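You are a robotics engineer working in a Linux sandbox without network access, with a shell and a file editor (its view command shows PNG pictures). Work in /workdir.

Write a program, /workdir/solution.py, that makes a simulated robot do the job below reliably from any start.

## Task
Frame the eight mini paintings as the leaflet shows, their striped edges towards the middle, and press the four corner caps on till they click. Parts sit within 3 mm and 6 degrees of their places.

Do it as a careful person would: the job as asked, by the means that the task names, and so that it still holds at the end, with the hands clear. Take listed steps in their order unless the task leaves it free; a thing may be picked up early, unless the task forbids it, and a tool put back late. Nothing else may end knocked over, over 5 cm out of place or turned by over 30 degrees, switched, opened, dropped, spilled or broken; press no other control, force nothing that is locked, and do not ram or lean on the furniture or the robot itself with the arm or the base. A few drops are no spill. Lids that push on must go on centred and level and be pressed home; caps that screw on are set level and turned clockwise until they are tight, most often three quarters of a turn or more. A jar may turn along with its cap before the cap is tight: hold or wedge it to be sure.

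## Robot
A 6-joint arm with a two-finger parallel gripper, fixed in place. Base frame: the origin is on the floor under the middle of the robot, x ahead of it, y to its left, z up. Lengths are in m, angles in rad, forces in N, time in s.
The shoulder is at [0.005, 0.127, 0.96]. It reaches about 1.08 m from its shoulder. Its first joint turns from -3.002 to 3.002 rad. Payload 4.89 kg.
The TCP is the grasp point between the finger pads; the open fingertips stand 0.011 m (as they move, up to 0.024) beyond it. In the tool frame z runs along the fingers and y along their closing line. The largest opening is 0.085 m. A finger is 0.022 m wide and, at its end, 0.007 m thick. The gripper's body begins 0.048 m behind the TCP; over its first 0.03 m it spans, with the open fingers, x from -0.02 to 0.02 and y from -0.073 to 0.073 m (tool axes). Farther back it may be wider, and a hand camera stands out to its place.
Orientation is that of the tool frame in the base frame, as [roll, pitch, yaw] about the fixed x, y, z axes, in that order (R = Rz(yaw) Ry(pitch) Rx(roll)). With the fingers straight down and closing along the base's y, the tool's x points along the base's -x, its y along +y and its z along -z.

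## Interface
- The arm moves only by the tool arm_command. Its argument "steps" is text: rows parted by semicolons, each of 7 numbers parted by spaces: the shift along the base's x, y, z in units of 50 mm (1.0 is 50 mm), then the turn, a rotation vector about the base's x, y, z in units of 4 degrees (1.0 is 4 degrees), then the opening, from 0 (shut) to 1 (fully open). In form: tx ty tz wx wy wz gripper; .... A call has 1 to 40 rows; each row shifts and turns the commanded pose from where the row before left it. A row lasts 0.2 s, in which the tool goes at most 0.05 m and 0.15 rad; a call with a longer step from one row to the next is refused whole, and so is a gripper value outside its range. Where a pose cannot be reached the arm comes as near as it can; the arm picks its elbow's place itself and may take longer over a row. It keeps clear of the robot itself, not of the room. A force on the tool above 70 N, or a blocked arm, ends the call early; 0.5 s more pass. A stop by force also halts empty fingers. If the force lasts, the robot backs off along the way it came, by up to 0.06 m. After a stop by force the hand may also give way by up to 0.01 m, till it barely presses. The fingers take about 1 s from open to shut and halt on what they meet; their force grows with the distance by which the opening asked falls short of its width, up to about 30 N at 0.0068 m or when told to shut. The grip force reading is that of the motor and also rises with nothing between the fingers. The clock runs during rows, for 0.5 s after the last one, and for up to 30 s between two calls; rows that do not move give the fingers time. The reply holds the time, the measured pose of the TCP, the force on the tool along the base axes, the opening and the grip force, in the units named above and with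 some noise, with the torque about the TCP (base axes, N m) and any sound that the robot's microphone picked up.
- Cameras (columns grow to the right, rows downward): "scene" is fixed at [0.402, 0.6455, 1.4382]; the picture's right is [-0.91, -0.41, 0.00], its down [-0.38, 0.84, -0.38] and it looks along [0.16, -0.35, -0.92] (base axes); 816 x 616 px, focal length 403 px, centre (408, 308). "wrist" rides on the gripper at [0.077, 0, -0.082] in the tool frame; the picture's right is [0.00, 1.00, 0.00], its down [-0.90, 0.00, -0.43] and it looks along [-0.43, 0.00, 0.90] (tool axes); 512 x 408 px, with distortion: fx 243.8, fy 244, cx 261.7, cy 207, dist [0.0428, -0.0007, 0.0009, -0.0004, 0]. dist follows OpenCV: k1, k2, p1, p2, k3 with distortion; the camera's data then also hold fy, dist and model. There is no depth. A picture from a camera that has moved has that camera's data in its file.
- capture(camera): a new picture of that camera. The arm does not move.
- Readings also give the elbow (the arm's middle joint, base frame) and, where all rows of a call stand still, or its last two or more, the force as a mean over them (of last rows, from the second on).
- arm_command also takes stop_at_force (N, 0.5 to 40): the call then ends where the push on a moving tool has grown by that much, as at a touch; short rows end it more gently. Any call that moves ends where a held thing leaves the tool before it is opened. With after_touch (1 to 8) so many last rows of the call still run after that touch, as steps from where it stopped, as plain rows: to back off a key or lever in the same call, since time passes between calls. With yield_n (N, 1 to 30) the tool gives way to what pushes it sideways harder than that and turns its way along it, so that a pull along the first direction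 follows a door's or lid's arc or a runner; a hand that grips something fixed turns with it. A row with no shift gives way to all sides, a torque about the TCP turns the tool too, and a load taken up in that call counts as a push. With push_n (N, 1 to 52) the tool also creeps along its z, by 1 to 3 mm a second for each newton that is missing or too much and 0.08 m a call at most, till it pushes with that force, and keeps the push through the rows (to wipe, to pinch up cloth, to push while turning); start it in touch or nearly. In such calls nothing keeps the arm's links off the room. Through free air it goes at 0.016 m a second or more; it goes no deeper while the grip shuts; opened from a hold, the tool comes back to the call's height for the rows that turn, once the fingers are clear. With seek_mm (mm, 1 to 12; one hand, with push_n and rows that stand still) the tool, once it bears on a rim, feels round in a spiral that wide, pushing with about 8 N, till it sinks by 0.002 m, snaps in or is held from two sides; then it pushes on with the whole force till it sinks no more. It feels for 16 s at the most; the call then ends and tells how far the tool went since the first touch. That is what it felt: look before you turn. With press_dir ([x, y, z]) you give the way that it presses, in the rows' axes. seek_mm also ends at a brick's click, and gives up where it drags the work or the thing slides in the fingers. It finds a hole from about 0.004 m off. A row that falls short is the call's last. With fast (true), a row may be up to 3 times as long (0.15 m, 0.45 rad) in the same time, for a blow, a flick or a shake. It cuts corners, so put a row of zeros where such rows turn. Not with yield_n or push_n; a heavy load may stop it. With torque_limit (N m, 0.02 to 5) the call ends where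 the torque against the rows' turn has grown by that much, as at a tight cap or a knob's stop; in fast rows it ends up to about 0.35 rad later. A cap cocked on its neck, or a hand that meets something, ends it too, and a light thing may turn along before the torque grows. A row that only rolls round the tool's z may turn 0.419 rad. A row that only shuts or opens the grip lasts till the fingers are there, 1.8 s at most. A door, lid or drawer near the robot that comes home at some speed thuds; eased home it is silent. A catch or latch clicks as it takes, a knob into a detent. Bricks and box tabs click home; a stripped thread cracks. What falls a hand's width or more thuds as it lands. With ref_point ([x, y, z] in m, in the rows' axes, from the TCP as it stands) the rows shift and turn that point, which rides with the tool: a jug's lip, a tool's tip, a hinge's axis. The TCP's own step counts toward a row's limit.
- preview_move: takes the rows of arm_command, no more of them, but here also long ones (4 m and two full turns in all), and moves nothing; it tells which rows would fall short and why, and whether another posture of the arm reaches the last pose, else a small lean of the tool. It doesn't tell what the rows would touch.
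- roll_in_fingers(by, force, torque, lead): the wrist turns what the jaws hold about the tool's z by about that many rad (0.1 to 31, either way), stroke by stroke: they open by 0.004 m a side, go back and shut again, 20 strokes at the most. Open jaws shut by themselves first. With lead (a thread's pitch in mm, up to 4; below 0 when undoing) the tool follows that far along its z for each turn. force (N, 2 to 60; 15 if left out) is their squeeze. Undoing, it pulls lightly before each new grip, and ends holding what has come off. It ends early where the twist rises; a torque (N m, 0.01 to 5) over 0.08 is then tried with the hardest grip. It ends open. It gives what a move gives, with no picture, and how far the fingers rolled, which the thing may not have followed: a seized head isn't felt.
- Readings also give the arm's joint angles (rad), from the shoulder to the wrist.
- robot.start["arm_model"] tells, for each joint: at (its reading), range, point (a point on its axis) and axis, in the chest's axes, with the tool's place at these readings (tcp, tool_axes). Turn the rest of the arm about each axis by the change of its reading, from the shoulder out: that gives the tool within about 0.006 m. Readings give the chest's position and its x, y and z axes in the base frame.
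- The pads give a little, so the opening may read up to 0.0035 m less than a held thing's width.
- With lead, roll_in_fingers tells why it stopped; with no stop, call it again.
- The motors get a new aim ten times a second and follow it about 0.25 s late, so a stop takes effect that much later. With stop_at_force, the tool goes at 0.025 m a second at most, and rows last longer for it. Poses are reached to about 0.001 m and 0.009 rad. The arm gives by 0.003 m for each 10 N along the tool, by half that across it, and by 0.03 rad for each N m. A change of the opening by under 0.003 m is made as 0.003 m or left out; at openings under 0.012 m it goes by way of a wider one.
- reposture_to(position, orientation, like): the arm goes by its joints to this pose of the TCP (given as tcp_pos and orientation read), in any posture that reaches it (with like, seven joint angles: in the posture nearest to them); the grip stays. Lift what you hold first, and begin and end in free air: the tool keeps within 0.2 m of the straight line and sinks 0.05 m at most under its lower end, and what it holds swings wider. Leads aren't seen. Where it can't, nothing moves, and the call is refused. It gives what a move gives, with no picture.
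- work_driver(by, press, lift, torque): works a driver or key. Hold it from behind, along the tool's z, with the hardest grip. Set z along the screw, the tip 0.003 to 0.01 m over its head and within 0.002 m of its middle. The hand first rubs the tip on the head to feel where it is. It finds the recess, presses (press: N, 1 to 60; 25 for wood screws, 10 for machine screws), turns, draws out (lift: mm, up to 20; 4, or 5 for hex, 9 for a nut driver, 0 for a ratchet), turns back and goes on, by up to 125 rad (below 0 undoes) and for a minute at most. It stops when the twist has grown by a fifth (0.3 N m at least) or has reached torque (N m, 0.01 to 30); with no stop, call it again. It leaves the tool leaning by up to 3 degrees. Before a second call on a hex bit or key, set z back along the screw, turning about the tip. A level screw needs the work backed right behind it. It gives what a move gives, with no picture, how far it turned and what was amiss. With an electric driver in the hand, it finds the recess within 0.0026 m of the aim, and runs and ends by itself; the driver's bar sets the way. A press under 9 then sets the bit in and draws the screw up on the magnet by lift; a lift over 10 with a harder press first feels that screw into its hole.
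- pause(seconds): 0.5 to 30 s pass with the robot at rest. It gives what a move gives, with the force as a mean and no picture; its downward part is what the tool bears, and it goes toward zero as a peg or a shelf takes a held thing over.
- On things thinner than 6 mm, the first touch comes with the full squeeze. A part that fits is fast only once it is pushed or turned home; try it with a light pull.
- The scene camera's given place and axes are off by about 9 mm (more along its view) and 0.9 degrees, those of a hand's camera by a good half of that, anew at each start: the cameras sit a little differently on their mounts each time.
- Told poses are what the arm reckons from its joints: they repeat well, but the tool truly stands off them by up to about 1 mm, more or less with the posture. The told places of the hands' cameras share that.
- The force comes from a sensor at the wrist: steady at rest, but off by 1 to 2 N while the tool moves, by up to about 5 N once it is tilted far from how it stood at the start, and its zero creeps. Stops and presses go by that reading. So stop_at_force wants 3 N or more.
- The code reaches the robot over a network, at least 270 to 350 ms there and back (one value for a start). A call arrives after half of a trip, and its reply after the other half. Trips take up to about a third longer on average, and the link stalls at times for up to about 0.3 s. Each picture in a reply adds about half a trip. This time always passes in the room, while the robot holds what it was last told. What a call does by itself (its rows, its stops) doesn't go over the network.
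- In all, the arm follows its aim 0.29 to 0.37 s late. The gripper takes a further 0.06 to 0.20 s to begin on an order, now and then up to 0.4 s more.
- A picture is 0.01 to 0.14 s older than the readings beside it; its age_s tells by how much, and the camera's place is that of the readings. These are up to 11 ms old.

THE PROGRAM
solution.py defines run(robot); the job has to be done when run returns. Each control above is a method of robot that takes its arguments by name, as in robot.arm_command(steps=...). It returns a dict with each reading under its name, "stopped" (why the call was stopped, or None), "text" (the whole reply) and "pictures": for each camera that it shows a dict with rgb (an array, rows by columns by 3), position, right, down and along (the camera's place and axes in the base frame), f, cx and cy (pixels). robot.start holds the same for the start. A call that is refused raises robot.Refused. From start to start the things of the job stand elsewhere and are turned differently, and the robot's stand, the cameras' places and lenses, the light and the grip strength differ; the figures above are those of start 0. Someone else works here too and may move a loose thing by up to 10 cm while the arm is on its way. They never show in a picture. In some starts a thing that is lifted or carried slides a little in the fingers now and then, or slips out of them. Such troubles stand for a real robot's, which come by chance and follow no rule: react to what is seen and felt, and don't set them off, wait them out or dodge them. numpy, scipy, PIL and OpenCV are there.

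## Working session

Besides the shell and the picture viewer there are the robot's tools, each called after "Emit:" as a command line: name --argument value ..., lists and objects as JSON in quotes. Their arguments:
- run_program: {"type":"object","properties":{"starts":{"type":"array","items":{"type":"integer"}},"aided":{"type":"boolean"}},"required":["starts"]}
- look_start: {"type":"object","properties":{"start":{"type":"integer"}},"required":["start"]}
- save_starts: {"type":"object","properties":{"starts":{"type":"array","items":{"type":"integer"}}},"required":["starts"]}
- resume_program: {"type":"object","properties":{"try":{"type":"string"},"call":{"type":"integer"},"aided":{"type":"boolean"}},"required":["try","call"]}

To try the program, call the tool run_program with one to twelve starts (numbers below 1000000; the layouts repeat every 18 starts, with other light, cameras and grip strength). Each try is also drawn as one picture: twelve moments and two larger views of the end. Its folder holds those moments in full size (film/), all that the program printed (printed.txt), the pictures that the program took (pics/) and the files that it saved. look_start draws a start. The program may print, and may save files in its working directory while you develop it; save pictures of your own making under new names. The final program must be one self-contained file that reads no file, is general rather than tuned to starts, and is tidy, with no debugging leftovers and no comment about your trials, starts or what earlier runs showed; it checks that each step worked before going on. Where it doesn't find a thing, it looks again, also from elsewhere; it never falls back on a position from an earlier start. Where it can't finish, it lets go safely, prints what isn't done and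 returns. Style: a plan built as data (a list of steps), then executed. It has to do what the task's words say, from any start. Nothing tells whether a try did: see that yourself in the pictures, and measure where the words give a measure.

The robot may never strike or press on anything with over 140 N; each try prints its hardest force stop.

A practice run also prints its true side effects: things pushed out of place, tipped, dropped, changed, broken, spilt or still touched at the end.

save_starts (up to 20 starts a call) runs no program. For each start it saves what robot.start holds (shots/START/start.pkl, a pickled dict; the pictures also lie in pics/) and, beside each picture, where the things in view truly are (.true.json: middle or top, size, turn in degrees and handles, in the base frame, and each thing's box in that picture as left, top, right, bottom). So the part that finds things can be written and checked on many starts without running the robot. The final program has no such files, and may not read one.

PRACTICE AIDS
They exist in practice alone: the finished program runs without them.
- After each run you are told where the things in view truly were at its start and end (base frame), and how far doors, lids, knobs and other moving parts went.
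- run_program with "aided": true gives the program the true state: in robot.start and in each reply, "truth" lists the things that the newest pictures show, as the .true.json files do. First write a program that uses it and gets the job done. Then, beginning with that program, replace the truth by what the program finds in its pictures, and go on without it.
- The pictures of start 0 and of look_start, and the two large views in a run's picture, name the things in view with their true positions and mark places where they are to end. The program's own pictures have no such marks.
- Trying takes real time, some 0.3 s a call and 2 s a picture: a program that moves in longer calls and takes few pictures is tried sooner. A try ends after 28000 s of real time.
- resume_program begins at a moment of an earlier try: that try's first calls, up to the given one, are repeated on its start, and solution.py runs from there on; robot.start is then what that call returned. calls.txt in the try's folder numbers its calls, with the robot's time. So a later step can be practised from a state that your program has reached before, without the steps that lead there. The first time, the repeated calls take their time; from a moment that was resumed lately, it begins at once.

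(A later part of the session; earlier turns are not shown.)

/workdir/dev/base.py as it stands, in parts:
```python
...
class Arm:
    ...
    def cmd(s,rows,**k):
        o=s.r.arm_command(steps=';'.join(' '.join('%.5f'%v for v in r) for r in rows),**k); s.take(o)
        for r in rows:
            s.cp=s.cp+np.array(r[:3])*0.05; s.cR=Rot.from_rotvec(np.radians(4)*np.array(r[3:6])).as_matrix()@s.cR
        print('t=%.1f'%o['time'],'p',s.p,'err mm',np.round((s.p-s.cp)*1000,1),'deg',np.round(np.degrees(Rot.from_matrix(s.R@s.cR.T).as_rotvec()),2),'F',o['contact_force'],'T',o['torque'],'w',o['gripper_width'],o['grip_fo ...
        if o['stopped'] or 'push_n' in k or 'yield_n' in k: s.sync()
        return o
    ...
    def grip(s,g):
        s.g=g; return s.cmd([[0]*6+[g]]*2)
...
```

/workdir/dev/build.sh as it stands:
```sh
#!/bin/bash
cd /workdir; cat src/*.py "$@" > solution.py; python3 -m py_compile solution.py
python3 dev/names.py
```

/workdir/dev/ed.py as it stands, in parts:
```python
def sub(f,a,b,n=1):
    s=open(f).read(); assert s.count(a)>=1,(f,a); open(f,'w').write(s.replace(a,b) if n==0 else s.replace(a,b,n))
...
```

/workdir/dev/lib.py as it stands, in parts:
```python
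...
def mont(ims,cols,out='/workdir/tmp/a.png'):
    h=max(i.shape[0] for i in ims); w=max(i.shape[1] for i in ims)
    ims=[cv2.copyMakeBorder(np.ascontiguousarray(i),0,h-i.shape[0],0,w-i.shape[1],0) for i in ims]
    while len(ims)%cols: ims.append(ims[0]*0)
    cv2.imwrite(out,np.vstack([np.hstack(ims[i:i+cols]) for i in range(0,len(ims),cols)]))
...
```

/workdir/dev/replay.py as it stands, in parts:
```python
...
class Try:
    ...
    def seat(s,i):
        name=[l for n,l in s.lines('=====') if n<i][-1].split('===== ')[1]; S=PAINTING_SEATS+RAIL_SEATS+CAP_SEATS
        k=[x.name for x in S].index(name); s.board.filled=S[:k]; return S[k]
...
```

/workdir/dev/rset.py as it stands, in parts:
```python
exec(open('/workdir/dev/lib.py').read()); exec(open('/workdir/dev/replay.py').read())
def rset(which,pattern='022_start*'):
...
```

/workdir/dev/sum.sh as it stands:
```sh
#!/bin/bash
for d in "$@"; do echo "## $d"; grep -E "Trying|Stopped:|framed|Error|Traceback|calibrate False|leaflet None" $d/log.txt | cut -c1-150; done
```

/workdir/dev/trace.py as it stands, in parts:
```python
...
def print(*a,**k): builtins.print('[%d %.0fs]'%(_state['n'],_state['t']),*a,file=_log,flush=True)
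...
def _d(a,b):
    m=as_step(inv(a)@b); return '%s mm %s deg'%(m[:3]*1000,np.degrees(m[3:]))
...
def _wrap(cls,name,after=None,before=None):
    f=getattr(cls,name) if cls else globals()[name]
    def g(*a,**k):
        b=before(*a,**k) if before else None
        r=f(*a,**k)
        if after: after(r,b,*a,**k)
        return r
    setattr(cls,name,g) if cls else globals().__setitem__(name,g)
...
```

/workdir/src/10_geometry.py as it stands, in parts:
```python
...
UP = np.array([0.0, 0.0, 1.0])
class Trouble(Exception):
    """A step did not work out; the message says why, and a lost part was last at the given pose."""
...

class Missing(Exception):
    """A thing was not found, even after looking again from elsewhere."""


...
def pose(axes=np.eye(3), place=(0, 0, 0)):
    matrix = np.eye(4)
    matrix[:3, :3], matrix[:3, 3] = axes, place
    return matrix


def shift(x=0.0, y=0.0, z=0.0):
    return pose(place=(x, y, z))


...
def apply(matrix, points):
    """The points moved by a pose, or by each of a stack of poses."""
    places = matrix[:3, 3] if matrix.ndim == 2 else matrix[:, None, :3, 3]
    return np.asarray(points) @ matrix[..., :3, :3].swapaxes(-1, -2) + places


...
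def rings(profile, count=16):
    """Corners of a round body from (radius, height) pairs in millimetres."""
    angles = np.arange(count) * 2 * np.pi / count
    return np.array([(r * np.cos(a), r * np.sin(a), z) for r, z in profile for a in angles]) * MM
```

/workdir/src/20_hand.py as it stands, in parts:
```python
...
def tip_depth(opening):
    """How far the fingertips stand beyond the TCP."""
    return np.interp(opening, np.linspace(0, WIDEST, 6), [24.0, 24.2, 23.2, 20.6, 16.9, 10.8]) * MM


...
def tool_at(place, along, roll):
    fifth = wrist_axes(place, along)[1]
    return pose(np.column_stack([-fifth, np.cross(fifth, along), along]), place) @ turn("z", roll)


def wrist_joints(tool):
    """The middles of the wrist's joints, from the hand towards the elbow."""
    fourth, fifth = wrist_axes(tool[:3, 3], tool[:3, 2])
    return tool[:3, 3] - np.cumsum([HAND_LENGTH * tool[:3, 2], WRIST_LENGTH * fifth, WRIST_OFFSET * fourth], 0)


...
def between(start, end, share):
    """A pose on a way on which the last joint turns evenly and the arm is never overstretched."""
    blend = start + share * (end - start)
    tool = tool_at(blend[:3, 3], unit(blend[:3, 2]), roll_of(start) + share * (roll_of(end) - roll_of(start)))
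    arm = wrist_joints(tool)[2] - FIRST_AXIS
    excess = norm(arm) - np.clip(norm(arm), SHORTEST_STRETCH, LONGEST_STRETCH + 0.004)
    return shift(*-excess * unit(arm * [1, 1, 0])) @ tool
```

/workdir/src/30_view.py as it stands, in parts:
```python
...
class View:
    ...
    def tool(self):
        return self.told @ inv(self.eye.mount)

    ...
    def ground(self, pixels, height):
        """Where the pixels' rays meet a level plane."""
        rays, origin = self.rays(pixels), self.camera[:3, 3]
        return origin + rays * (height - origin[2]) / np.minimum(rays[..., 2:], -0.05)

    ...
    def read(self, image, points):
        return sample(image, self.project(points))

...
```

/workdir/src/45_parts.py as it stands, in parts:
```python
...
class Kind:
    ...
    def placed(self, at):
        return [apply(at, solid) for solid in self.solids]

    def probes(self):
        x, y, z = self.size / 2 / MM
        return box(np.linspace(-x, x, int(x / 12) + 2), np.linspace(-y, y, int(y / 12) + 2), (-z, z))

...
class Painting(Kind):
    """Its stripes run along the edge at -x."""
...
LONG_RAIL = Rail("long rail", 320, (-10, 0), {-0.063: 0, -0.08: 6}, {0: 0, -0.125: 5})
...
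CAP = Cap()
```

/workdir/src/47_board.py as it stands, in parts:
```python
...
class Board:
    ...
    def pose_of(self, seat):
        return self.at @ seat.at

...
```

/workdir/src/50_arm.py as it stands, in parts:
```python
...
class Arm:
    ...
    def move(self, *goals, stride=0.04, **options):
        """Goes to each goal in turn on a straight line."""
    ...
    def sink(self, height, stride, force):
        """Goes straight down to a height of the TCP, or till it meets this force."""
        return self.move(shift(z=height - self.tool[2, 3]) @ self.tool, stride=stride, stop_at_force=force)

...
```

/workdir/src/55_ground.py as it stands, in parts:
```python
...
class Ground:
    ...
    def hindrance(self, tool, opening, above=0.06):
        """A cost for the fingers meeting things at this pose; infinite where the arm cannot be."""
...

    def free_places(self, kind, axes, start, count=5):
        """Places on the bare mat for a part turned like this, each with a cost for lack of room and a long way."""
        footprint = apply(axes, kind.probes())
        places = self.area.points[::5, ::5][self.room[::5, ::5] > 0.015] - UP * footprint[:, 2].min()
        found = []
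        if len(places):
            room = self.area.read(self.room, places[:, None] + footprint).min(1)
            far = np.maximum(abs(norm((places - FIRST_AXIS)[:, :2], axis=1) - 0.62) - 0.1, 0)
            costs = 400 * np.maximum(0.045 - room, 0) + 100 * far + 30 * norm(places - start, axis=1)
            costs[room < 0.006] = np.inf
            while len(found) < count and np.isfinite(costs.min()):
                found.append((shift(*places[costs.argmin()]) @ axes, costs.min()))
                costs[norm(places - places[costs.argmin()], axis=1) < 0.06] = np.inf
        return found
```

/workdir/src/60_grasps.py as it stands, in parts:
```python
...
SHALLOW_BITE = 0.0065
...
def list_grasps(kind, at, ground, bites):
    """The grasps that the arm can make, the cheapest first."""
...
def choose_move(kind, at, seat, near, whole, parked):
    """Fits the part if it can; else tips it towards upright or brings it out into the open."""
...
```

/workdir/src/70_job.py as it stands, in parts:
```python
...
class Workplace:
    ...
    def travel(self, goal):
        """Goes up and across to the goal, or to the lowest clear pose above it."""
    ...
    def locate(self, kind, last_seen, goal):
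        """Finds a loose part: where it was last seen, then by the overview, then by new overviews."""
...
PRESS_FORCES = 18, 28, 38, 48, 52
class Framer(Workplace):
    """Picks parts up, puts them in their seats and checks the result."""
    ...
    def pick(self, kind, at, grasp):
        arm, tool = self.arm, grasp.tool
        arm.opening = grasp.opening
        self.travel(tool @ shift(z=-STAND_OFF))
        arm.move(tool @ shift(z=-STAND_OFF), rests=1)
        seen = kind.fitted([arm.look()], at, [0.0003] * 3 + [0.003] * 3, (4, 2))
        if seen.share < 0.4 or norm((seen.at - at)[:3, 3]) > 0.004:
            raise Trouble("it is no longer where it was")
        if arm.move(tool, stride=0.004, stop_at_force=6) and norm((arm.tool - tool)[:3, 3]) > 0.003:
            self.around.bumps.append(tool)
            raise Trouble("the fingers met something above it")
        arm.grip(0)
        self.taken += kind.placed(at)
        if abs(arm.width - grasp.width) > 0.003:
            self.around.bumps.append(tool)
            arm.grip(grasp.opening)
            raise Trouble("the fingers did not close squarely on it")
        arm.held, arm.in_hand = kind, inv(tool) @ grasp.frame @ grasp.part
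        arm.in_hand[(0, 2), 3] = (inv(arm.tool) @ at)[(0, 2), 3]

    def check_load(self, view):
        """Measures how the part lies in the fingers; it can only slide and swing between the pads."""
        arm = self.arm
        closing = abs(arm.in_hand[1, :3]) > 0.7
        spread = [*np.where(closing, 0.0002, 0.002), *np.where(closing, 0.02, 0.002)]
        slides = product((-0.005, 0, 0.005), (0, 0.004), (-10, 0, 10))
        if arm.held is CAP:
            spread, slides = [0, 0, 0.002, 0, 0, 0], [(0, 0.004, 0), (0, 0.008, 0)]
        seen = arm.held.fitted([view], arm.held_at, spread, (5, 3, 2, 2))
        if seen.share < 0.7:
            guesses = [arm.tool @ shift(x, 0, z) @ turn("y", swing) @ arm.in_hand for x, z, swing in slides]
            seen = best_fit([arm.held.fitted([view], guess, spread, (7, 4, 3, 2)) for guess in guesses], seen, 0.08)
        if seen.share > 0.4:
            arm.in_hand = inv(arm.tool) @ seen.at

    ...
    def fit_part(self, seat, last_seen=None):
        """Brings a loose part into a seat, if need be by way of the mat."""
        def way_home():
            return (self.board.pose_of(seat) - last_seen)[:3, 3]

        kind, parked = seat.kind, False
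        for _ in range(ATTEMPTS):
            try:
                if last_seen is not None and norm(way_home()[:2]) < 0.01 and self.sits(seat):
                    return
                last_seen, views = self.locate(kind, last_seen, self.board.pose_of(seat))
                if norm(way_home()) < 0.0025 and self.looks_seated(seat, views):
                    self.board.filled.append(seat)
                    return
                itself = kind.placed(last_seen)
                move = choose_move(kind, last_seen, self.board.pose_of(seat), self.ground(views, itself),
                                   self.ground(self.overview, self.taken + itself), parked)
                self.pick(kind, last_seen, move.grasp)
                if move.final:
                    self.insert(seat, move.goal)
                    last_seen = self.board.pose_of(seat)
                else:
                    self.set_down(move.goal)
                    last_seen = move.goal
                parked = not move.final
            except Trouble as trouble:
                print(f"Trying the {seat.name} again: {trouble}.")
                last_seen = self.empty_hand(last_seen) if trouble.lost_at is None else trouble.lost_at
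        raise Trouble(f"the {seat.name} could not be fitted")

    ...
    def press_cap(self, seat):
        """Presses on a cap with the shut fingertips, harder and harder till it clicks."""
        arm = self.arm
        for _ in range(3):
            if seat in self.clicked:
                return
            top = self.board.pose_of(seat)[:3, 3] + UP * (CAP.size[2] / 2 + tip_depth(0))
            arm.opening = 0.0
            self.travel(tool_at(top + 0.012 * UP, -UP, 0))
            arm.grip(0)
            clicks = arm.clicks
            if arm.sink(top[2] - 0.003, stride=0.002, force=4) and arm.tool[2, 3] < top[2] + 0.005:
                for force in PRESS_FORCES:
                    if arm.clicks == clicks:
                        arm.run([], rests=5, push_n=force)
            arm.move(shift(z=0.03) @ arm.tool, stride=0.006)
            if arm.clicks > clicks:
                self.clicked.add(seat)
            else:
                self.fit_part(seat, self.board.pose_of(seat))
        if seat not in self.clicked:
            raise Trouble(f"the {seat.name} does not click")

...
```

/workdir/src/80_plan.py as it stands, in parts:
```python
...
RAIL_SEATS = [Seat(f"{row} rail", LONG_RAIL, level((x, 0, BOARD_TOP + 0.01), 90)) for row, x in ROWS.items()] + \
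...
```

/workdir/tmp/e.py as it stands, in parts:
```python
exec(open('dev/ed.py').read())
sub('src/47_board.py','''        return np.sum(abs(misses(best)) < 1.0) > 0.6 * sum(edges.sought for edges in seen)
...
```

```bash
cd /workdir && dev/sum.sh runs/028*; sed -n 255,375p runs/027_start68/calls.txt | tr '\n' ';' | sed 's/arm_command/a/g; s/capture/c/g; s/ s / /g'; echo; ls runs/027_start68/pics | grep png | tr '\n' ' ' | sed 's/_wrist.png//g'; cat runs/027_start68/pics/703_wrist.json
```

```text
## runs/028_start68
[548 1149s] The paintings are framed and all four caps have clicked.
## runs/028_start72
[446 947s] Trying the far right cap again: it slipped out of the fingers.
[586 1219s] The paintings are framed and all four caps have clicked.
255 577.8 a;256 578.4 c;257 581.5 a;258 582.0 c;259 585.3 a;260 585.8 c;261 589.3 a;262 590.0 c;263 593.4 a;264 594.0 c;265 600.1 a;266 600.7 c;267 602.9 a;268 603.6 c;269 605.8 a;270 606.3 c;271 614.4 a;272 616.0 a;273 616.6 c;274 620.5 a;275 626.9 a;276 627.5 c;277 629.8 a;278 630.4 c;279 632.7 a;280 633.2 c;281 641.2 a;282 642.8 a;283 643.4 c;284 647.3 a;285 651.7 a;286 652.2 c;287 654.5 a;288 655.0 c;289 657.3 a;290 657.9 c;291 665.4 a;292 667.0 a;293 667.6 c;294 671.6 a;295 676.1 a;296 676.7 c;297 679.0 a;298 679.6 c;299 681.8 a;300 682.4 c;301 689.9 a;302 691.6 a;303 692.4 c;304 696.0 a;305 702.5 a;306 703.0 c;307 705.3 a;308 705.9 c;309 708.2 a;310 708.7 c;311 716.7 a;312 718.3 a;313 718.9 c;314 722.5 a;315 728.9 a;316 729.5 c;317 731.8 a;318 732.4 c;319 734.7 a;320 735.2 c;321 744.4 a;322 746.1 a;323 746.6 c;324 750.4 a;325 754.9 a;326 755.5 c;327 757.7 a;328 758.3 c;329 760.7 a;330 761.2 c;331 769.2 a;332 770.9 a;333 771.4 c;334 775.5 a;335 779.9 a;336 780.5 c;337 782.9 a;338 783.5 c;339 785.7 a;340 786.3 c;341 794.9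 a;342 796.5 a;343 797.1 c;344 801.2 a;345 803.4 a;346 805.8 a;347 806.4 c;348 808.9 a;349 809.5 c;350 811.5 a;351 813.4 a;352 815.3 a;353 817.1 a;354 819.1 a;355 824.7 a;356 827.1 a;357 829.1 a;358 831.1 a;359 836.4 a;360 836.9 c;361 839.6 a;362 840.1 c;363 844.1 a;364 844.7 c;365 847.1 a;366 847.6 c;367 849.9 a;368 850.4 c;369 858.0 a;370 859.7 a;371 860.2 c;372 864.0 a;373 866.4 a;374 869.9 a;375 870.5 c;
000_scene.png 000 001 002_scene.png 004 007 009 012 014 017 020 022 026 028 031 033 036 038 041 044 046 049 051 054 056 059 061 064 066 069 071 074 076 079 081 083 087 093 101 103 106 108 110 114 119 127 129 131 133 136 139 144 153 155 158 160 162 165 170 178 180 182 185 187 190 195 205 207 209 211 213 217 221 231 233 235 237 240 243 247 257 259 261 264 266 269 274 282 284 286 289 291 293 295 297 299 301 304 306 308 310 312 315 319 321 323 326 329 332 334 337 340 342 344 348 351 353 355 358 362 364 366 369 372 374 376 380 383 385 387 390 394 396 408 410 412 414 416 420 424 426 435 437 440 442 444 447 451 453 463 465 467 469 471 474 478 480 490 492 494 496 498 500 502 504 506 508 510 513 515 517 519 522 532 534 536 540 550 552 554 557 568 570 572 575 579 581 587 594 596 604 606 608 611 615 617 621 626 628 636 638 640 643 647 649 652 659 661 668 670 672 675 679 681 685 691 693 701 703 {"position": [0.4994, 0.2415, 0.9754], "right": [-0.0053, 1.0, 0.0009], "down": [0.9044, 0.0044, 0.4268], "along": [0.4268, 0.0031, -0.9044], "f": 243.8, "cx": 261.7, "cy": 207.0, "fy": 244.0, "dist": [0.0428, -0.0007, 0.0009, -0.0004, 0], "model": "radial", "age_s": 0.112}
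```

```bash
cd /workdir && python3 - <<'EOF'
exec(open('dev/lib.py').read())
ims=[]
for n in (312,319,329,340,351,362,372,383,394):
    im=cv2.resize(cv2.imread(f'runs/027_start68/pics/{n}_wrist.png'),None,fx=.85,fy=.85); cv2.putText(im,str(n),(3,15),0,.5,(0,255,0),1); ims.append(im)
mont(ims,3)
EOF
cat dev/inject.py dev/raildrop.py
```

```text
# ---- development: drops made on purpose
_inj={'at':None,'n':0,'rng':None}
DROP={'Painting':0.6,'Rail':0.7,'Cap':0.8}
def _arm_drop(r,b,s,kind,*a):
    if _inj['rng'] is None: _inj['rng']=np.random.default_rng(int(abs(s.arm.eye.fix[0,3])*1e5))
    g=_inj['rng']; _inj['at']=None
    if _inj['n']<1 and g.random()<DROP[type(kind).__name__]:
        _inj['at']=g.choice([g.uniform(0.0,0.03),g.uniform(0.0,0.12),g.uniform(0.05,0.25)])
_wrap(Framer,'pick',_arm_drop)
_wrap(Framer,'fit_part',None,lambda s,st,*a:_inj.update(n=0,seat=(s.board.at@st.at)[:2,3]))
_r0=Arm.run
def _run_drop(s,poses,rests=0,**o):
    poses=list(poses)
    if s.held and _inj['at'] is not None and not o:
        chain=[s.tool]+poses
        for k,p in enumerate(poses):
            d0,d1=(norm((q@s.in_hand)[:2,3]-_inj['seat']) for q in (chain[k],p))
            if d1<_inj['at']:
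                f=np.clip((d0-_inj['at'])/max(d0-d1,1e-6),0,1) if d0>_inj['at'] else 1
                _inj['at']=None; _inj['n']+=1
                _r0(s,poses[:k]+[between(chain[k],p,f)])
                print('  INJECT drop at',(s.held_at[:2,3]-_inj['seat'])*1000)
                s.opening=s.width+0.006; h=s.held; s.held=None; _r0(s,[],1); s.opening=0.0; _r0(s,[],3)
                raise Trouble('it slipped (injected)',s.held_at)
    return _r0(s,poses,rests,**o)
Arm.run=_run_drop

def _drops(s):
    g=np.random.default_rng(int(abs(s.arm.eye.fix[0,3])*1e5))
    for kind in (CAP,CAP,SHORT_RAIL,SHORT_RAIL,LONG_RAIL):
        things=[t for t in s.robot.start['truth'] if t['name']=='mini painting' and t['centre'][0]>s.board.at[0,3]]
        try: found=s.locate(kind,None,s.board.at)
        except Missing as e: print('Trying',e); continue
        for k in range(4):
            try:
                last,views=found; itself=kind.placed(last)
                gs=list_grasps(kind,last,s.ground(views,itself),(kind.bite,SHALLOW_BITE))
                s.pick(kind,last,gs[0]); c=g.random()
                if c<0.3: place=apply(s.board.at,[g.uniform(0.07,0.12),g.uniform(-0.17,0.17),0])
                elif c<0.6: place=apply(s.board.at,[g.uniform(-0.0,0.09),g.choice([-1,1])*g.uniform(0.14,0.21),0])
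                elif c<0.8 or not things: place=apply(s.board.at,[g.uniform(-0.02,0.08),g.uniform(-0.15,0.15),0])
                else: place=things[g.integers(len(things))]['centre']+g.uniform(-0.02,0.02,3)
                t=tool_at(np.array([*place[:2],0.75]),-UP,g.uniform(-90,90) if kind is not LONG_RAIL else g.uniform(-25,25)-80)
                if not reachable(t): t=tool_at(s.board.at[:3,3]+[0.1,0,0],-UP,0)
                s.travel(t); at=s.arm.held_at; s.arm.held=None; s.arm.grip(s.arm.width+0.006); s.arm.run([],4)
                print('DROPPED',kind.name,_p(at))
                found=s.examine(kind,at)
                if not found: print('Trying: NOT MEASURED'); break
            except (Trouble,IndexError) as e: print('Trying',e); break
        s.survey()
def build_plan(): return [('a',Framer.find_board,()),('b',Framer.find_leaflet,()),('c',Framer.survey,()),('d',_drops,())]
```

View /workdir/tmp/a.png

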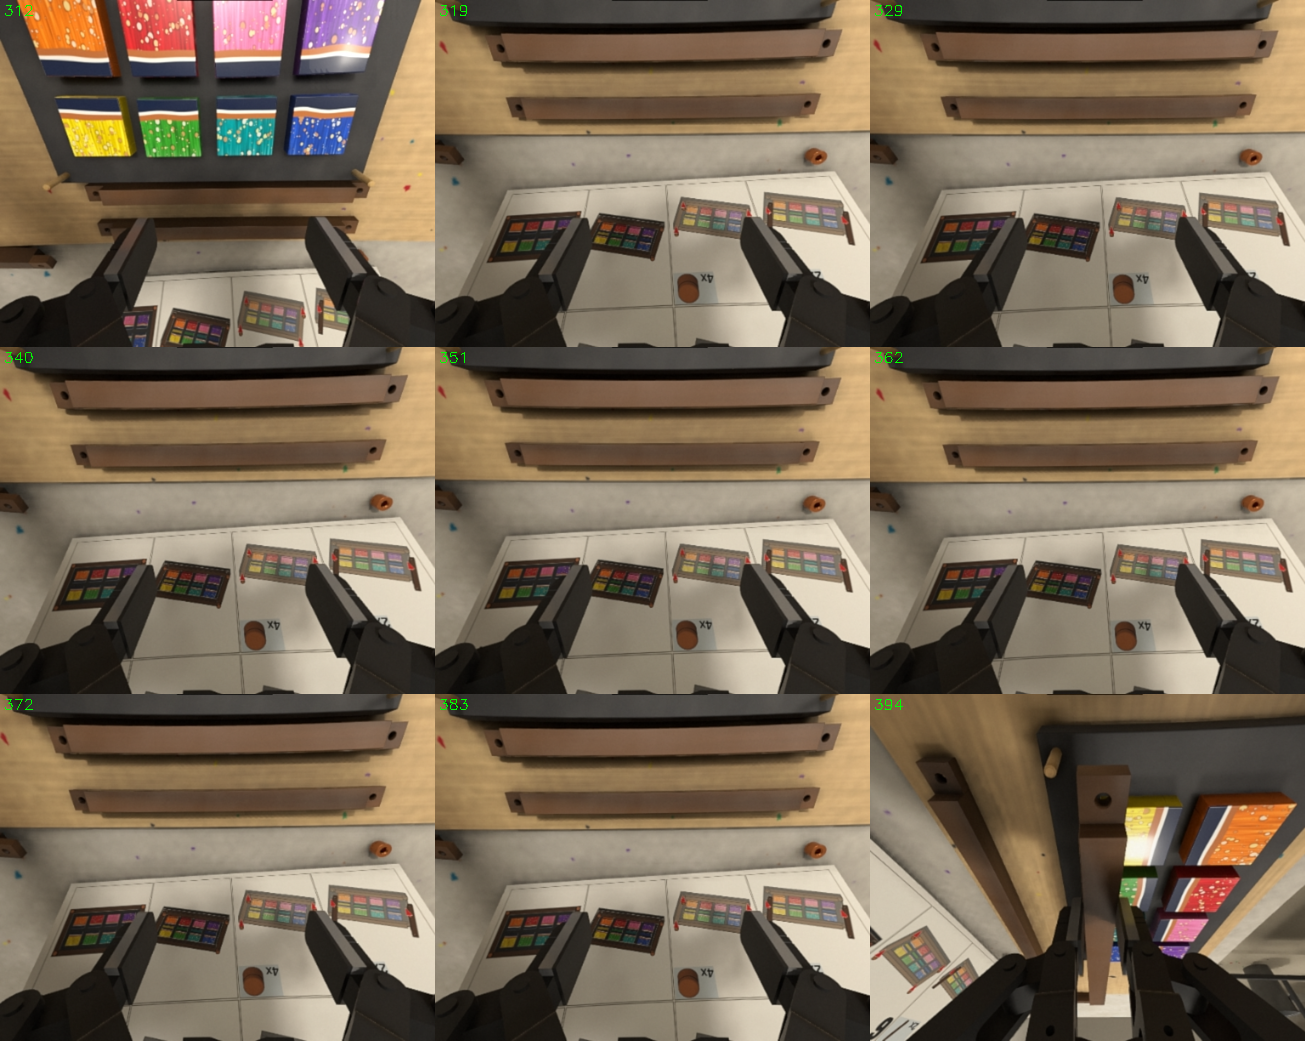

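```bash
cd /workdir && sed -n 1,80p runs/027_start68/calls.txt | tr '\n' ';' | sed 's/arm_command/a/g; s/capture/c/g; s/ s / /g'; cat > dev/dragtest.py <<'EOF'

def _drag(s):
    arm=s.arm
    for kind,ways in ((LONG_RAIL,[(0.012,0,4),(-0.012,0,2),(0.012,0,7)]),(Painting('red'),[(0.012,0,4)]),(CAP,[(0.012,0,4)])):
        last=None
        for dx,dy,f in ways:
            last,views=s.locate(kind,last,s.board.at)
            g=s.ground(views,kind.placed(last)); gs=list_grasps(kind,last,g,(kind.bite,SHALLOW_BITE))
            print('COSTS',[round(x.cost,1) for x in gs[:14]],'room',g.area.read(g.room,apply(last,kind.probes())).min())
            top=last[:3,3]+UP*(kind.size[2]/2+tip_depth(0)); arm.opening=0.0
            s.travel(pose(gs[0].tool[:3,:3],top+0.012*UP)); arm.grip(0)
            print('touch',arm.sink(top[2]-0.003,stride=0.002,force=4))
            arm.move(shift(dx,dy)@arm.tool,stride=0.002,push_n=f)
            arm.move(shift(z=0.03)@arm.tool,stride=0.006)
            new,_=s.locate(kind,last,s.board.at); print('DRAGGED',kind.name,dx,dy,f,(new-last)[:3,3]*1000,_d(last,new)); last=new
def build_plan(): return [('a',Framer.find_board,()),('b',Framer.find_leaflet,()),('c',Framer.survey,()),('d',_drag,())]
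EOF
dev/build.sh dev/trace.py dev/dragtest.py
```

```text
1 0.2 c;2 0.8 c;3 4.1 a;4 4.4 c;5 8.0 a;6 8.4 c;7 11.0 a;8 11.4 c;9 16.1 a;10 16.5 c;11 20.3 a;12 20.7 c;13 27.3 a;14 27.6 c;15 32.3 a;16 32.7 c;17 37.0 a;18 37.3 c;19 47.5 a;20 47.9 c;21 50.9 a;22 51.3 c;23 54.6 a;24 55.0 c;25 57.6 a;26 58.0 c;27 62.7 a;28 63.0 c;29 66.9 a;30 67.3 c;31 74.0 a;32 74.5 c;33 79.1 a;34 79.5 c;35 83.7 a;36 84.1 c;37 94.9 a;38 95.3 c;39 97.2 a;40 97.6 c;41 102.1 a;42 102.5 c;43 105.5 a;44 106.0 c;45 108.9 a;46 109.3 c;47 112.2 a;48 112.5 c;49 115.2 a;50 115.5 c;51 118.1 a;52 118.6 c;53 121.4 a;54 121.7 c;55 124.8 a;56 125.1 c;57 128.2 a;58 128.6 c;59 131.7 a;60 132.1 c;61 136.9 a;62 137.3 c;63 139.7 a;64 140.1 c;65 142.3 a;66 142.7 c;67 148.8 a;68 150.7 a;69 151.1 c;70 160.9 a;71 165.6 a;72 170.3 a;73 170.7 c;74 172.6 a;75 175.0 a;76 177.2 a;77 179.1 a;78 181.0 a;79 183.5 a;80 183.9 c;unused ['extra']
```

Emit:
resume_program --try "027_start68" --call 50

```text
start 68: the program ran to its end; ended at 409 s after 135 calls; force stops 0; side effects: none; picture: runs/029_start68/film.png
truly, at the start (base frame, m): backing board middle [0.53, 0.315, 0.772], turned -90.0 degrees; mini painting middle [0.435, 0.07, 0.757], turned -75.0 degrees; mini painting middle [0.534, 0.732, 0.756], turned 21.0 degrees; mini painting middle [0.574, 0.539, 0.757], turned 135.0 degrees; mini painting middle [0.489, -0.026, 0.757], turned -62.0 degrees; mini painting middle [0.525, -0.108, 0.754], turned -87.0 degrees; mini painting middle [0.422, 0.606, 0.757], turned -145.0 degrees; mini painting middle [0.579, 0.085, 0.757], turned -12.0 degrees; mini painting middle [0.547, 0.633, 0.757], turned 86.0 degrees; long frame rail middle [0.667, 0.315, 0.759], turned -90.0 degrees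; short frame rail middle [0.695, 0.709, 0.759], turned 174.0 degrees; long frame rail middle [0.719, 0.315, 0.759], turned -90.0 degrees; short frame rail middle [0.76, -0.015, 0.756], turned 83.0 degrees; corner cap middle [0.78, 0.499, 0.747], turned 72.0 degrees; corner cap middle [0.694, 0.643, 0.756], turned -68.0 degrees; corner cap middle [0.603, -0.025, 0.756], turned 10.0 degrees
truly, at the end (base frame, m): backing board middle [0.555, 0.298, 0.772], turned -90.0 degrees; mini painting middle [0.435, 0.07, 0.757], turned -75.0 degrees; mini painting middle [0.534, 0.732, 0.756], turned 21.0 degrees; mini painting middle [0.574, 0.539, 0.757], turned 135.0 degrees; mini painting middle [0.489, -0.026, 0.757], turned -62.0 degrees; mini painting middle [0.525, -0.108, 0.754], turned -88.0 degrees; mini painting middle [0.422, 0.606, 0.757], turned -145.0 degrees; mini painting middle [0.59, 0.085, 0.757], turned -12.0 degrees; mini painting middle [0.547, 0.633, 0.757], turned 86.0 degrees; long frame rail middle [0.687, 0.315, 0.759], turned -89.0 degrees; short frame rail middle [0.695, 0.709, 0.759], turned 174.0 degrees; long frame rail middle [0.719, 0.315, 0.759], turned -90.0 degrees; short frame rail middle [0.76, -0.015, 0.756], turned 83.0 degrees; corner cap middle [0.79, 0.499, 0.747], turned 72.0 degrees; corner cap middle [0.694, 0.643, 0.756], turned -68.0 degrees; corner cap middle [0.603, -0.025, 0.756], turned 10.0 degrees
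```

```bash
cd /workdir && d=$(ls -d runs/029*); echo $d; grep -vE "  board|settled" $d/log.txt | cut -c1-220
```

```text
runs/029_start68
[18 154s] calibrate True (0.5552 0.2977 0.7489 yaw -0.1 tilt 0.0) [-3.72 -1.22 -0.71] mm [-0.2  -0.32  0.47] deg 0.9985492207106971
[22 168s] leaflet ('(0.8238 0.0426 0.0000 yaw 3.0 tilt 0.0)', np.float64(1.7122033848894376), np.float64(0.1566939240453164), array([0.07, 0.49]))
[22 168s] survey
[42 202s]  examine long rail (0.6690 0.3160 0.7589 yaw -90.0 tilt 0.0)
[48 214s]   measure long rail (0.6668 0.3150 0.7585 yaw -89.9 tilt 0.0) share 0.84 
[48 214s] COSTS [np.float64(12.6), np.float64(12.9), np.float64(13.3), np.float64(13.7), np.float64(17.2), np.float64(17.8), np.float64(18.1), np.float64(18.3), np.float64(18.6), np.float64(18.6), np.float64(18.7), np.fl
[51 229s]     {'stop_at_force': 4} [0.6676, 0.3144, 0.7925] F [0.3, 0.0, 0.3] T [0.02, 0.03, 0.02] w 0.0 stopped in row 23: the force on the tool c  
[51 229s] touch True
[52 232s]     {'push_n': 4} [0.6788, 0.3148, 0.7926] F [-2.7, 0.5, 4.3] T [-0.07, 0.03, 0.0] w 0.0 None  
[53 234s]  examine long rail (0.6668 0.3150 0.7585 yaw -89.9 tilt 0.0)
[59 244s]   measure long rail (0.6760 0.3151 0.7588 yaw -89.4 tilt 0.0) share 0.93 
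[59 244s] DRAGGED long rail 0.012 0 4 [9.2  0.15 0.23] [-0.14  9.2   0.23] mm [0.   0.   0.59] deg
[59 244s]  examine long rail (0.6760 0.3151 0.7588 yaw -89.4 tilt 0.0)
[65 253s]   measure long rail (0.6760 0.3153 0.7588 yaw -89.4 tilt 0.0) share 0.87 
[65 253s] COSTS [np.float64(1.8), np.float64(1.9), np.float64(2.2), np.float64(2.2), np.float64(4.4), np.float64(4.5), np.float64(4.5), np.float64(4.5), np.float64(4.7), np.float64(4.8), np.float64(4.8), np.float64(5.8),
[68 268s]     {'stop_at_force': 4} [0.6757, 0.3148, 0.7927] F [0.1, 0.6, 0.1] T [-0.07, -0.04, 0.02] w 0.0 stopped in row 23: the force on the tool c  
[68 268s] touch True
[69 270s]     {'push_n': 2} [0.6649, 0.3149, 0.7947] F [1.9, -0.2, 5.8] T [-0.04, 0.05, 0.02] w 0.0 None  
[70 272s]  examine long rail (0.6760 0.3153 0.7588 yaw -89.4 tilt 0.0)
[76 283s]   measure long rail (0.6762 0.3152 0.7587 yaw -89.5 tilt 0.0) share 0.87 
[76 283s] DRAGGED long rail -0.012 0 2 [ 0.24 -0.1  -0.15] [ 0.1   0.24 -0.15] mm [ 0.   0.  -0.1] deg
[76 283s]  examine long rail (0.6762 0.3152 0.7587 yaw -89.5 tilt 0.0)
[82 292s]   measure long rail (0.6762 0.3153 0.7586 yaw -89.5 tilt 0.0) share 0.88 
[82 292s] COSTS [np.float64(1.8), np.float64(1.9), np.float64(2.2), np.float64(2.2), np.float64(4.4), np.float64(4.5), np.float64(4.5), np.float64(4.5), np.float64(4.7), np.float64(4.8), np.float64(4.8), np.float64(4.9),
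[85 306s]     {'stop_at_force': 4} [0.676, 0.3151, 0.7928] F [0.1, -0.8, 0.0] T [0.12, 0.0, 0.04] w 0.0 stopped in row 23: the force on the tool c  
[85 306s] touch True
[86 309s]     {'push_n': 7} [0.6878, 0.3155, 0.7926] F [-4.1, -0.4, 7.1] T [0.04, 0.08, -0.03] w 0.0 None  
[87 311s]  examine long rail (0.6762 0.3153 0.7586 yaw -89.5 tilt 0.0)
[93 321s]   measure long rail (0.6870 0.3156 0.7588 yaw -89.4 tilt 0.0) share 0.95 
[93 321s] DRAGGED long rail 0.012 0 7 [10.79  0.3   0.19] [-0.2  10.8   0.19] mm [0.   0.   0.11] deg
[93 321s]  examine red painting (0.5770 0.0760 0.7589 yaw 0.0 tilt 0.0)
[99 331s]   measure red painting (0.5790 0.0850 0.7565 yaw -102.2 tilt 0.0) share 0.93 
[99 331s] COSTS [np.float64(0.1), np.float64(0.9), np.float64(1.1), np.float64(3.1), np.float64(3.7), np.float64(3.9), np.float64(3.9), np.float64(4.1), np.float64(4.1), np.float64(4.5), np.float64(4.6), np.float64(4.6),
[102 342s]     {'stop_at_force': 4} [0.5788, 0.0845, 0.7889] F [0.6, -0.4, 0.4] T [0.06, 0.02, 0.03] w 0.0 stopped in row 25: the force on the tool c  
[102 342s] touch True
[103 345s]     {'push_n': 4} [0.5905, 0.0848, 0.7887] F [-1.3, -0.3, 2.2] T [-0.01, 0.05, 0.0] w 0.0 None  
[104 347s]  examine red painting (0.5790 0.0850 0.7565 yaw -102.2 tilt 0.0)
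[110 355s]   measure red painting (0.5902 0.0852 0.7561 yaw -102.2 tilt 0.0) share 0.91 
[110 355s] DRAGGED red painting 0.012 0 4 [11.17  0.21 -0.4 ] [-2.57 10.87 -0.4 ] mm [0.   0.   0.02] deg
[110 355s]  examine corner cap (0.7190 0.4640 0.7589 yaw 0.0 tilt 0.0)
[116 367s]   measure corner cap (0.7206 0.4633 0.7720 yaw 30.0 tilt 90.0) share 0.06 
[116 367s]   measure corner cap (0.7052 0.4608 0.8259 yaw 150.0 tilt 90.0) share 0.03 
[116 367s]   measure corner cap (0.6974 0.4573 0.8395 yaw 0.0 tilt 0.0) share 0.15 
[122 376s]   measure corner cap (0.7794 0.4990 0.7473 yaw 0.0 tilt 180.0) share 0.86 
[122 376s] COSTS [np.float64(0.1), np.float64(0.3), np.float64(0.5), np.float64(1.6), np.float64(2.0), np.float64(2.1), np.float64(2.1), np.float64(2.2), np.float64(2.3), np.float64(2.3), np.float64(2.5), np.float64(2.6)
[125 390s]     {'stop_at_force': 4} [0.7796, 0.4987, 0.7787] F [0.8, 0.0, 0.6] T [0.04, 0.05, 0.03] w 0.0 stopped in row 30: the force on the tool c  
[125 390s] touch True
[126 392s]     {'push_n': 4} [0.7911, 0.4989, 0.7786] F [-2.3, 0.0, 4.1] T [0.04, 0.02, -0.01] w 0.0 None  
[127 395s]  examine corner cap (0.7794 0.4990 0.7473 yaw 0.0 tilt 180.0)
[133 404s]   measure corner cap (0.7901 0.4993 0.7470 yaw 0.0 tilt 180.0) share 0.86 
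[133 404s] DRAGGED corner cap 0.012 0 4 [10.66  0.34 -0.29] [10.66 -0.34  0.29] mm [0. 0. 0.] deg
[133 404s] The paintings are framed and all four caps have clicked.
[135 409s] cpu 25.549058581
```

```bash
cd /workdir && python3 - <<'EOF'
exec(open('dev/ed.py').read())
sub('src/10_geometry.py','''class Missing(Exception):''','''class Blocked(Trouble):
    """Something kept the fingers from closing round a part."""


class Missing(Exception):''')
sub('src/20_hand.py','''def wrist_joints(tool):''','''def pressing_pose(place):
    """The tool upright, with its shut fingertips on a place."""
    return tool_at(place + tip_depth(0) * UP, -UP, 0)


def wrist_joints(tool):''')
sub('src/55_ground.py','''    def free_places(self''','''    def way_out(self, corners):
        """A short slide that gives more room to a part on the mat with these corners, or None."""
        slides = rings([(length, 0) for length in (0, 8, 12, 16)])
        room = np.minimum(self.area.read(self.room, corners + slides[:, None]), 0.018).mean(1)
        best = np.argmax(room - 0.08 * norm(slides, axis=1))
        return slides[best] if best and abs(corners[:, 2].min() - self.mat) < 0.003 else None

    def free_places(self''')
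j='src/70_job.py'
sub(j,'raise Trouble("the fingers met','raise Blocked("the fingers met')
sub(j,'raise Trouble("the fingers did not','raise Blocked("the fingers did not')
sub(j,'''    def check_load(self, view):''','''    def touch(self, top):
        """Lowers the shut fingertips onto a part's top and tells whether they met it there."""
        arm, tool = self.arm, pressing_pose(top)
        arm.opening = 0.0
        self.travel(shift(z=0.012) @ tool)
        arm.grip(0)
        return arm.sink(tool[2, 3] - 0.003, stride=0.002, force=4) and arm.tool[2, 3] < tool[2, 3] + 0.005

    def slide_free(self, kind, at, ground):
        """Draws a hemmed-in part into the open by a light push on its top; tells whether it tried to."""
        arm, corners = self.arm, apply(at, kind.probes())
        way, top = ground.way_out(corners), np.array([*at[:2, 3], corners[:, 2].max()])
        if way is None or np.isinf(ground.hindrance(pressing_pose(top), 0)):
            return False
        if self.touch(top):
            arm.move(shift(*way) @ arm.tool, stride=0.002, push_n=5)
        arm.move(shift(z=0.03) @ arm.tool, stride=0.006)
        return True

    def check_load(self, view):''')
sub(j,'''        kind, parked = seat.kind, False
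''','''        kind, parked, blocked = seat.kind, False, False
''')
sub(j,'''                move = choose_move(kind, last_seen, self.board.pose_of(seat), self.ground(views, itself),
                                   self.ground(self.overview, self.taken + itself), parked)
''','''                near, whole = self.ground(views, itself), self.ground(self.overview, self.taken + itself)
                slid, blocked = blocked and self.slide_free(kind, last_seen, near), False
                if slid:
                    continue
                move = choose_move(kind, last_seen, self.board.pose_of(seat), near, whole, parked)
''')
sub(j,'''                print(f"Trying the {seat.name} again: {trouble}.")
''','''                print(f"Trying the {seat.name} again: {trouble}.")
                blocked = isinstance(trouble, Blocked)
''')
between(j,'''            top = self.board.pose_of(seat)[:3, 3] + UP * (CAP.size''','''                for force in PRESS_FORCES''','''            clicks = arm.clicks
            if self.touch(self.board.pose_of(seat)[:3, 3] + UP * CAP.size[2] / 2):
''')
sub('dev/trace.py',"_wrap(Framer,'fit_part',None","_wrap(Ground,'way_out',lambda r,b,*a:print('  way out',r if r is None else r*1000))\n_wrap(Framer,'fit_part',None")
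EOF
cat > dev/railsonly.py <<'EOF'

def build_plan(): return [('a',Framer.find_board,()),('b',Framer.find_leaflet,()),('c',Framer.survey,())]+[('d',Framer.fit_part,(s,)) for s in RAIL_SEATS[:2]]
EOF
dev/build.sh dev/trace.py dev/railsonly.py; ls runs/027_start72/pics | grep png | tr '\n' ' ' | sed 's/_wrist.png//g' | cut -c 500-
```

```text
unused ['extra']
 401 403 405 407 409 412 416 419 428 430 432 434 436 438 440 443 445 447 449 451 453 455 457 460 464 467 477 479 487 489 491 495 499 501 504 509 511 513 515 517 520 525 527 530 559 564 593 596 631 633 635 638 642 645 650 678 682 711 713 721 723 725 728 732 734 738 744 746 755 757 
```

Emit:
resume_program --try "027_start68" --call 50

```text
start 68: the program ran to its end; ended at 372 s after 117 calls; force stops 0; side effects: none; picture: runs/030_start68/film.png
truly, at the start (base frame, m): backing board middle [0.53, 0.315, 0.772], turned -90.0 degrees; mini painting middle [0.435, 0.07, 0.757], turned -75.0 degrees; mini painting middle [0.534, 0.732, 0.756], turned 21.0 degrees; mini painting middle [0.574, 0.539, 0.757], turned 135.0 degrees; mini painting middle [0.489, -0.026, 0.757], turned -62.0 degrees; mini painting middle [0.525, -0.108, 0.754], turned -87.0 degrees; mini painting middle [0.422, 0.606, 0.757], turned -145.0 degrees; mini painting middle [0.579, 0.085, 0.757], turned -12.0 degrees; mini painting middle [0.547, 0.633, 0.757], turned 86.0 degrees; long frame rail middle [0.667, 0.315, 0.759], turned -90.0 degrees; short frame rail middle [0.695, 0.709, 0.759], turned 174.0 degrees; long frame rail middle [0.719, 0.315, 0.759], turned -90.0 degrees; short frame rail middle [0.76, -0.015, 0.756], turned 83.0 degrees; corner cap middle [0.78, 0.499, 0.747], turned 72.0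 degrees; corner cap middle [0.694, 0.643, 0.756], turned -68.0 degrees; corner cap middle [0.603, -0.025, 0.756], turned 10.0 degrees
truly, at the end (base frame, m): backing board middle [0.555, 0.298, 0.772], turned -90.0 degrees; mini painting middle [0.435, 0.07, 0.757], turned -75.0 degrees; mini painting middle [0.534, 0.732, 0.756], turned 21.0 degrees; mini painting middle [0.574, 0.539, 0.757], turned 135.0 degrees; mini painting middle [0.489, -0.026, 0.757], turned -62.0 degrees; mini painting middle [0.525, -0.108, 0.754], turned -88.0 degrees; mini painting middle [0.422, 0.606, 0.757], turned -145.0 degrees; mini painting middle [0.579, 0.085, 0.757], turned -12.0 degrees; mini painting middle [0.547, 0.633, 0.757], turned 86.0 degrees; long frame rail middle [0.639, 0.298, 0.777], turned -90.0 degrees; short frame rail middle [0.695, 0.709, 0.759], turned 174.0 degrees; long frame rail middle [0.471, 0.298, 0.777], turned -90.0 degrees; short frame rail middle [0.76, -0.015, 0.756], turned 83.0 degrees; corner cap middle [0.78, 0.499, 0.747], turned 72.0 degrees; corner cap middle [0.694, 0.643, 0.756], turned -68.0 degrees; corner cap middle [0.603, -0.025, 0.756], turned 10.0 degrees
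```

```bash
cd /workdir && d=$(ls -d runs/030*); echo $d; grep -vE "  board|settled" $d/log.txt | cut -c1-200
```

```text
runs/030_start68
[18 154s] calibrate True (0.5551 0.2976 0.7486 yaw -0.1 tilt 0.0) [-3.78 -1.48 -0.69] mm [-0.23 -0.33  0.46] deg 0.9990530359402696
[22 167s] leaflet ('(0.8219 0.0488 0.0000 yaw 3.4 tilt 0.0)', np.float64(1.7174854570376756), np.float64(0.1588586148390227), array([0.07, 0.48]))
[22 167s] survey
[42 202s] ===== far rail
[42 202s]  examine long rail (0.6690 0.3160 0.7586 yaw -90.0 tilt 0.0)
[48 214s]   measure long rail (0.6669 0.3148 0.7585 yaw -89.9 tilt 0.0) share 0.79 
[48 214s]   move final True cost 11.7/12.6 lean 0 tcp [-63.    -0.    27.02] slack 4 roll -79/-80 tooltilt 0/0 goal (0.6392 0.2977 0.7766 yaw -90.2 tilt 0.0) cpu 0.2
[52 228s]     {'stop_at_force': 6} [0.6679, 0.2519, 0.7898] F [0.8, -0.1, 0.5] T [0.02, 0.05, 0.02] w 0.0243 stopped in row 12: the force on the tool c  
[52 228s] Trying the far rail again: the fingers met something above it.
[52 228s]  examine long rail (0.6669 0.3148 0.7585 yaw -89.9 tilt 0.0)
[58 239s]   measure long rail (0.6667 0.3149 0.7585 yaw -89.9 tilt 0.0) share 0.79 
[58 239s]   way out [12.  0.  0.]
[61 252s]     {'stop_at_force': 4} [0.6667, 0.3152, 0.7928] F [0.7, 0.2, 0.7] T [0.0, 0.07, 0.04] w 0.0 stopped in row 23: the force on the tool c  
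[62 254s]     {'push_n': 5} [0.6778, 0.3152, 0.7926] F [-2.9, -1.3, 5.7] T [0.1, 0.14, 0.03] w 0.0 None  
[63 256s]  examine long rail (0.6667 0.3149 0.7585 yaw -89.9 tilt 0.0)
[69 264s]   measure long rail (0.6773 0.3147 0.7586 yaw -89.9 tilt 0.0) share 0.91 
[69 264s]   move final True cost 1.9/2.8 lean 0 tcp [-63.    -0.    18.02] slack 4 roll -80/-80 tooltilt 0/0 goal (0.6392 0.2977 0.7766 yaw -90.2 tilt 0.0) cpu 0.3
[74 280s]   picked; precheck 0.2 mm share 0.87 w 0.0199
[76 282s]   in hand [-0.05  0.1   0.25] [-0.01  0.33 -0.04] share 0.79 prior 0.76 toolx [ 0. -1.] 
[78 285s]   in hand [-0.02  0.2  -0.15] [ 0.   -0.02  0.04] share 0.79 prior 0.68 toolx [ 0. -1.] 
[81 294s]   fed True calls 1 [0.31 3.7 ]
[81 294s]   let go at [84.17  0.15 31.64]
[88 308s]   sits far rail True [-0.07 -0.3  -0.38] mm [ 0.03 -0.02  0.09] deg share 0.76 True
[88 308s] ===== near rail
[88 308s]  examine long rail (0.7210 0.3160 0.7586 yaw -90.0 tilt 0.0)
[94 317s]   measure long rail (0.7187 0.3150 0.7584 yaw -89.9 tilt 0.0) share 0.94 
[94 317s]   move final True cost 0.9/1.7 lean 0 tcp [-63.     0.    18.02] slack 16 roll -80/-77 tooltilt 0/0 goal (0.4711 0.2975 0.7766 yaw -90.0 tilt 0.0) cpu 0.2
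[99 333s]   picked; precheck 0.3 mm share 0.83 w 0.0199
[101 336s]   in hand [ 0.36 -0.14  1.24] [-0.01  0.38 -0.02] share 0.72 prior 0.52 toolx [-0.01 -1.  ] 
[103 339s]   in hand [-0.08  0.19 -0.65] [-0.   -0.19 -0.01] share 0.72 prior 0.66 toolx [-0.01 -1.  ] 
[108 351s]   fed True calls 1 [0.39 3.56]
[108 351s]   let go at [-83.97  -0.34  31.34]
[115 367s]   sits near rail True [-0.67  0.12 -0.25] mm [ 0.95 -0.16  0.03] deg share 0.74 True
[115 367s] The paintings are framed and all four caps have clicked.
[117 372s] cpu 21.271191107
```

```bash
cd /workdir && python3 - <<'EOF'
exec(open('dev/lib.py').read())
ims=[]
for n in (499,509,511,513,515,517,520,525,527,530,559,564,593,596,631,633,638,642,645,650,678,682,711,713):
    im=cv2.imread(f'runs/027_start72/pics/{n}_wrist.png')
    im=cv2.resize(im[200:370,155:368],(320,255),interpolation=cv2.INTER_CUBIC) if n in (499,520,525,527,530,559,564,593,596,638,642,645,650,678,682) else cv2.resize(im,(320,255),interpolation=cv2.INTER_AREA)
    cv2.putText(im,str(n),(3,15),0,.5,(0,255,0),1); ims.append(im)
mont(ims,5)
EOF
sed -n 455,675p runs/027_start72/calls.txt | tr '\n' ';' | sed 's/arm_command/a/g; s/capture/c/g; s/ s / /g' | cut -c1-3200
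```

```text
455 1036.5 a;456 1038.5 a;457 1040.5 a;458 1042.5 a;459 1043.0 c;460 1045.5 a;461 1046.1 c;462 1051.2 a;463 1051.7 c;464 1054.5 a;465 1055.0 c;466 1057.5 a;467 1058.1 c;468 1063.0 a;469 1064.6 a;470 1065.1 c;471 1068.9 a;472 1071.4 a;473 1074.2 a;474 1074.8 c;475 1077.3 a;476 1077.8 c;477 1079.9 a;478 1081.9 a;479 1082.4 c;480 1084.6 a;481 1086.5 a;482 1088.5 a;483 1090.5 a;484 1092.4 a;485 1094.8 a;486 1096.8 a;487 1098.8 a;488 1100.8 a;489 1102.9 a;490 1104.9 a;491 1106.9 a;492 1108.8 a;493 1111.6 a;494 1113.6 a;495 1116.2 a;496 1118.2 a;497 1121.6 a;498 1123.6 a;499 1125.8 a;500 1127.8 a;501 1130.3 a;502 1132.3 a;503 1134.7 a;504 1136.7 a;505 1138.7 a;506 1141.2 a;507 1141.8 c;508 1143.8 a;509 1145.6 a;510 1147.4 a;511 1149.5 a;512 1150.0 c;513 1152.2 a;514 1154.1 a;515 1156.1 a;516 1157.9 a;517 1159.9 a;518 1162.1 a;519 1164.2 a;520 1166.5 a;521 1168.5 a;522 1170.4 a;523 1172.4 a;524 1174.4 a;525 1176.4 a;526 1179.5 a;527 1181.5 a;528 1184.1 a;529 1186.1 a;530 1189.1 a;531 1191.1 a;532 1193.7 a;533 1195.7 a;534 1197.9 a;535 1199.9 a;536 1202.5 a;537 1204.5 a;538 1206.5 a;539 1208.9 a;540 1209.4 c;541 1211.5 a;542 1213.5 a;543 1214.0 c;544 1216.4 a;545 1218.4 a;546 1220.5 a;547 1222.2 a;548 1224.2 a;549 1226.4 a;550 1228.4 a;551 1230.4 a;552 1232.3 a;553 1234.3 a;554 1236.3 a;555 1238.1 a;556 1240.1 a;557 1242.8 a;558 1244.8 a;559 1247.1 a;560 1249.1 a;561 1252.2 a;562 1254.3 a;563 1256.5 a;564 1258.5 a;565 1260.8 a;566 1262.8 a;567 1265.2 a;568 1267.3 a;569 1269.3 a;570 1273.2 a;571 1275.5 a;572 1278.5 a;573 1281.0 a;574 1283.0 a;575 1285.3 a;576 1289.2 a;577 1289.7 c;578 1292.5 a;579 1293.0 c;580 1295.5 a;581 1296.0 c;582 1302.1 a;583 1303.7 a;584 1304.2 c;585 1308.1 a;586 1310.3 a;587 1313.1 a;588 1313.6 c;589 1316.5 a;590 1317.0 c;591 1319.1 a;592 1320.8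 a;593 1322.6 a;594 1324.7 a;595 1325.3 c;596 1327.5 a;597 1329.1 a;598 1331.1 a;599 1332.9 a;600 1334.9 a;601 1336.9 a;602 1338.9 a;603 1340.9 a;604 1342.9 a;605 1345.0 a;606 1347.0 a;607 1349.1 a;608 1351.1 a;609 1354.1 a;610 1356.1 a;611 1358.5 a;612 1360.5 a;613 1363.5 a;614 1365.5 a;615 1368.2 a;616 1370.1 a;617 1372.5 a;618 1374.5 a;619 1376.9 a;620 1378.9 a;621 1381.0 a;622 1383.5 a;623 1384.1 c;624 1386.2 a;625 1388.2 a;626 1388.8 c;627 1391.1 a;628 1393.4 a;629 1395.4 a;630 1397.2 a;631 1399.2 a;632 1401.4 a;633 1403.4 a;634 1405.2 a;635 1407.2 a;636 1409.4 a;637 1411.4 a;638 1413.3 a;639 1415.3 a;640 1418.2 a;641 1420.2 a;642 1422.4 a;643 1424.5 a;644 1427.4 a;645 1429.6 a;646 1431.6 a;647 1433.6 a;648 1435.6 a;649 1437.6 a;650 1439.7 a;651 1442.1 a;652 1444.1 a;653 1446.1 a;654 1448.4 a;655 1448.9 c;656 1451.4 a;657 1452.0 c;658 1454.7 a;659 1456.5 a;660 1459.3 a;661 1461.8 a;662 1464.2 a;663 1469.1 a;664 1469.7 c;665 1472.4 a;666 1472.9 c;667 1475.4 a;668 1476.0 c;669 1481.3 a;670 1482.9 a;671 1483.5 c;672 1487.3 a;673 1489.6 a;674 1493.8 a;675 1494.3 c;
```

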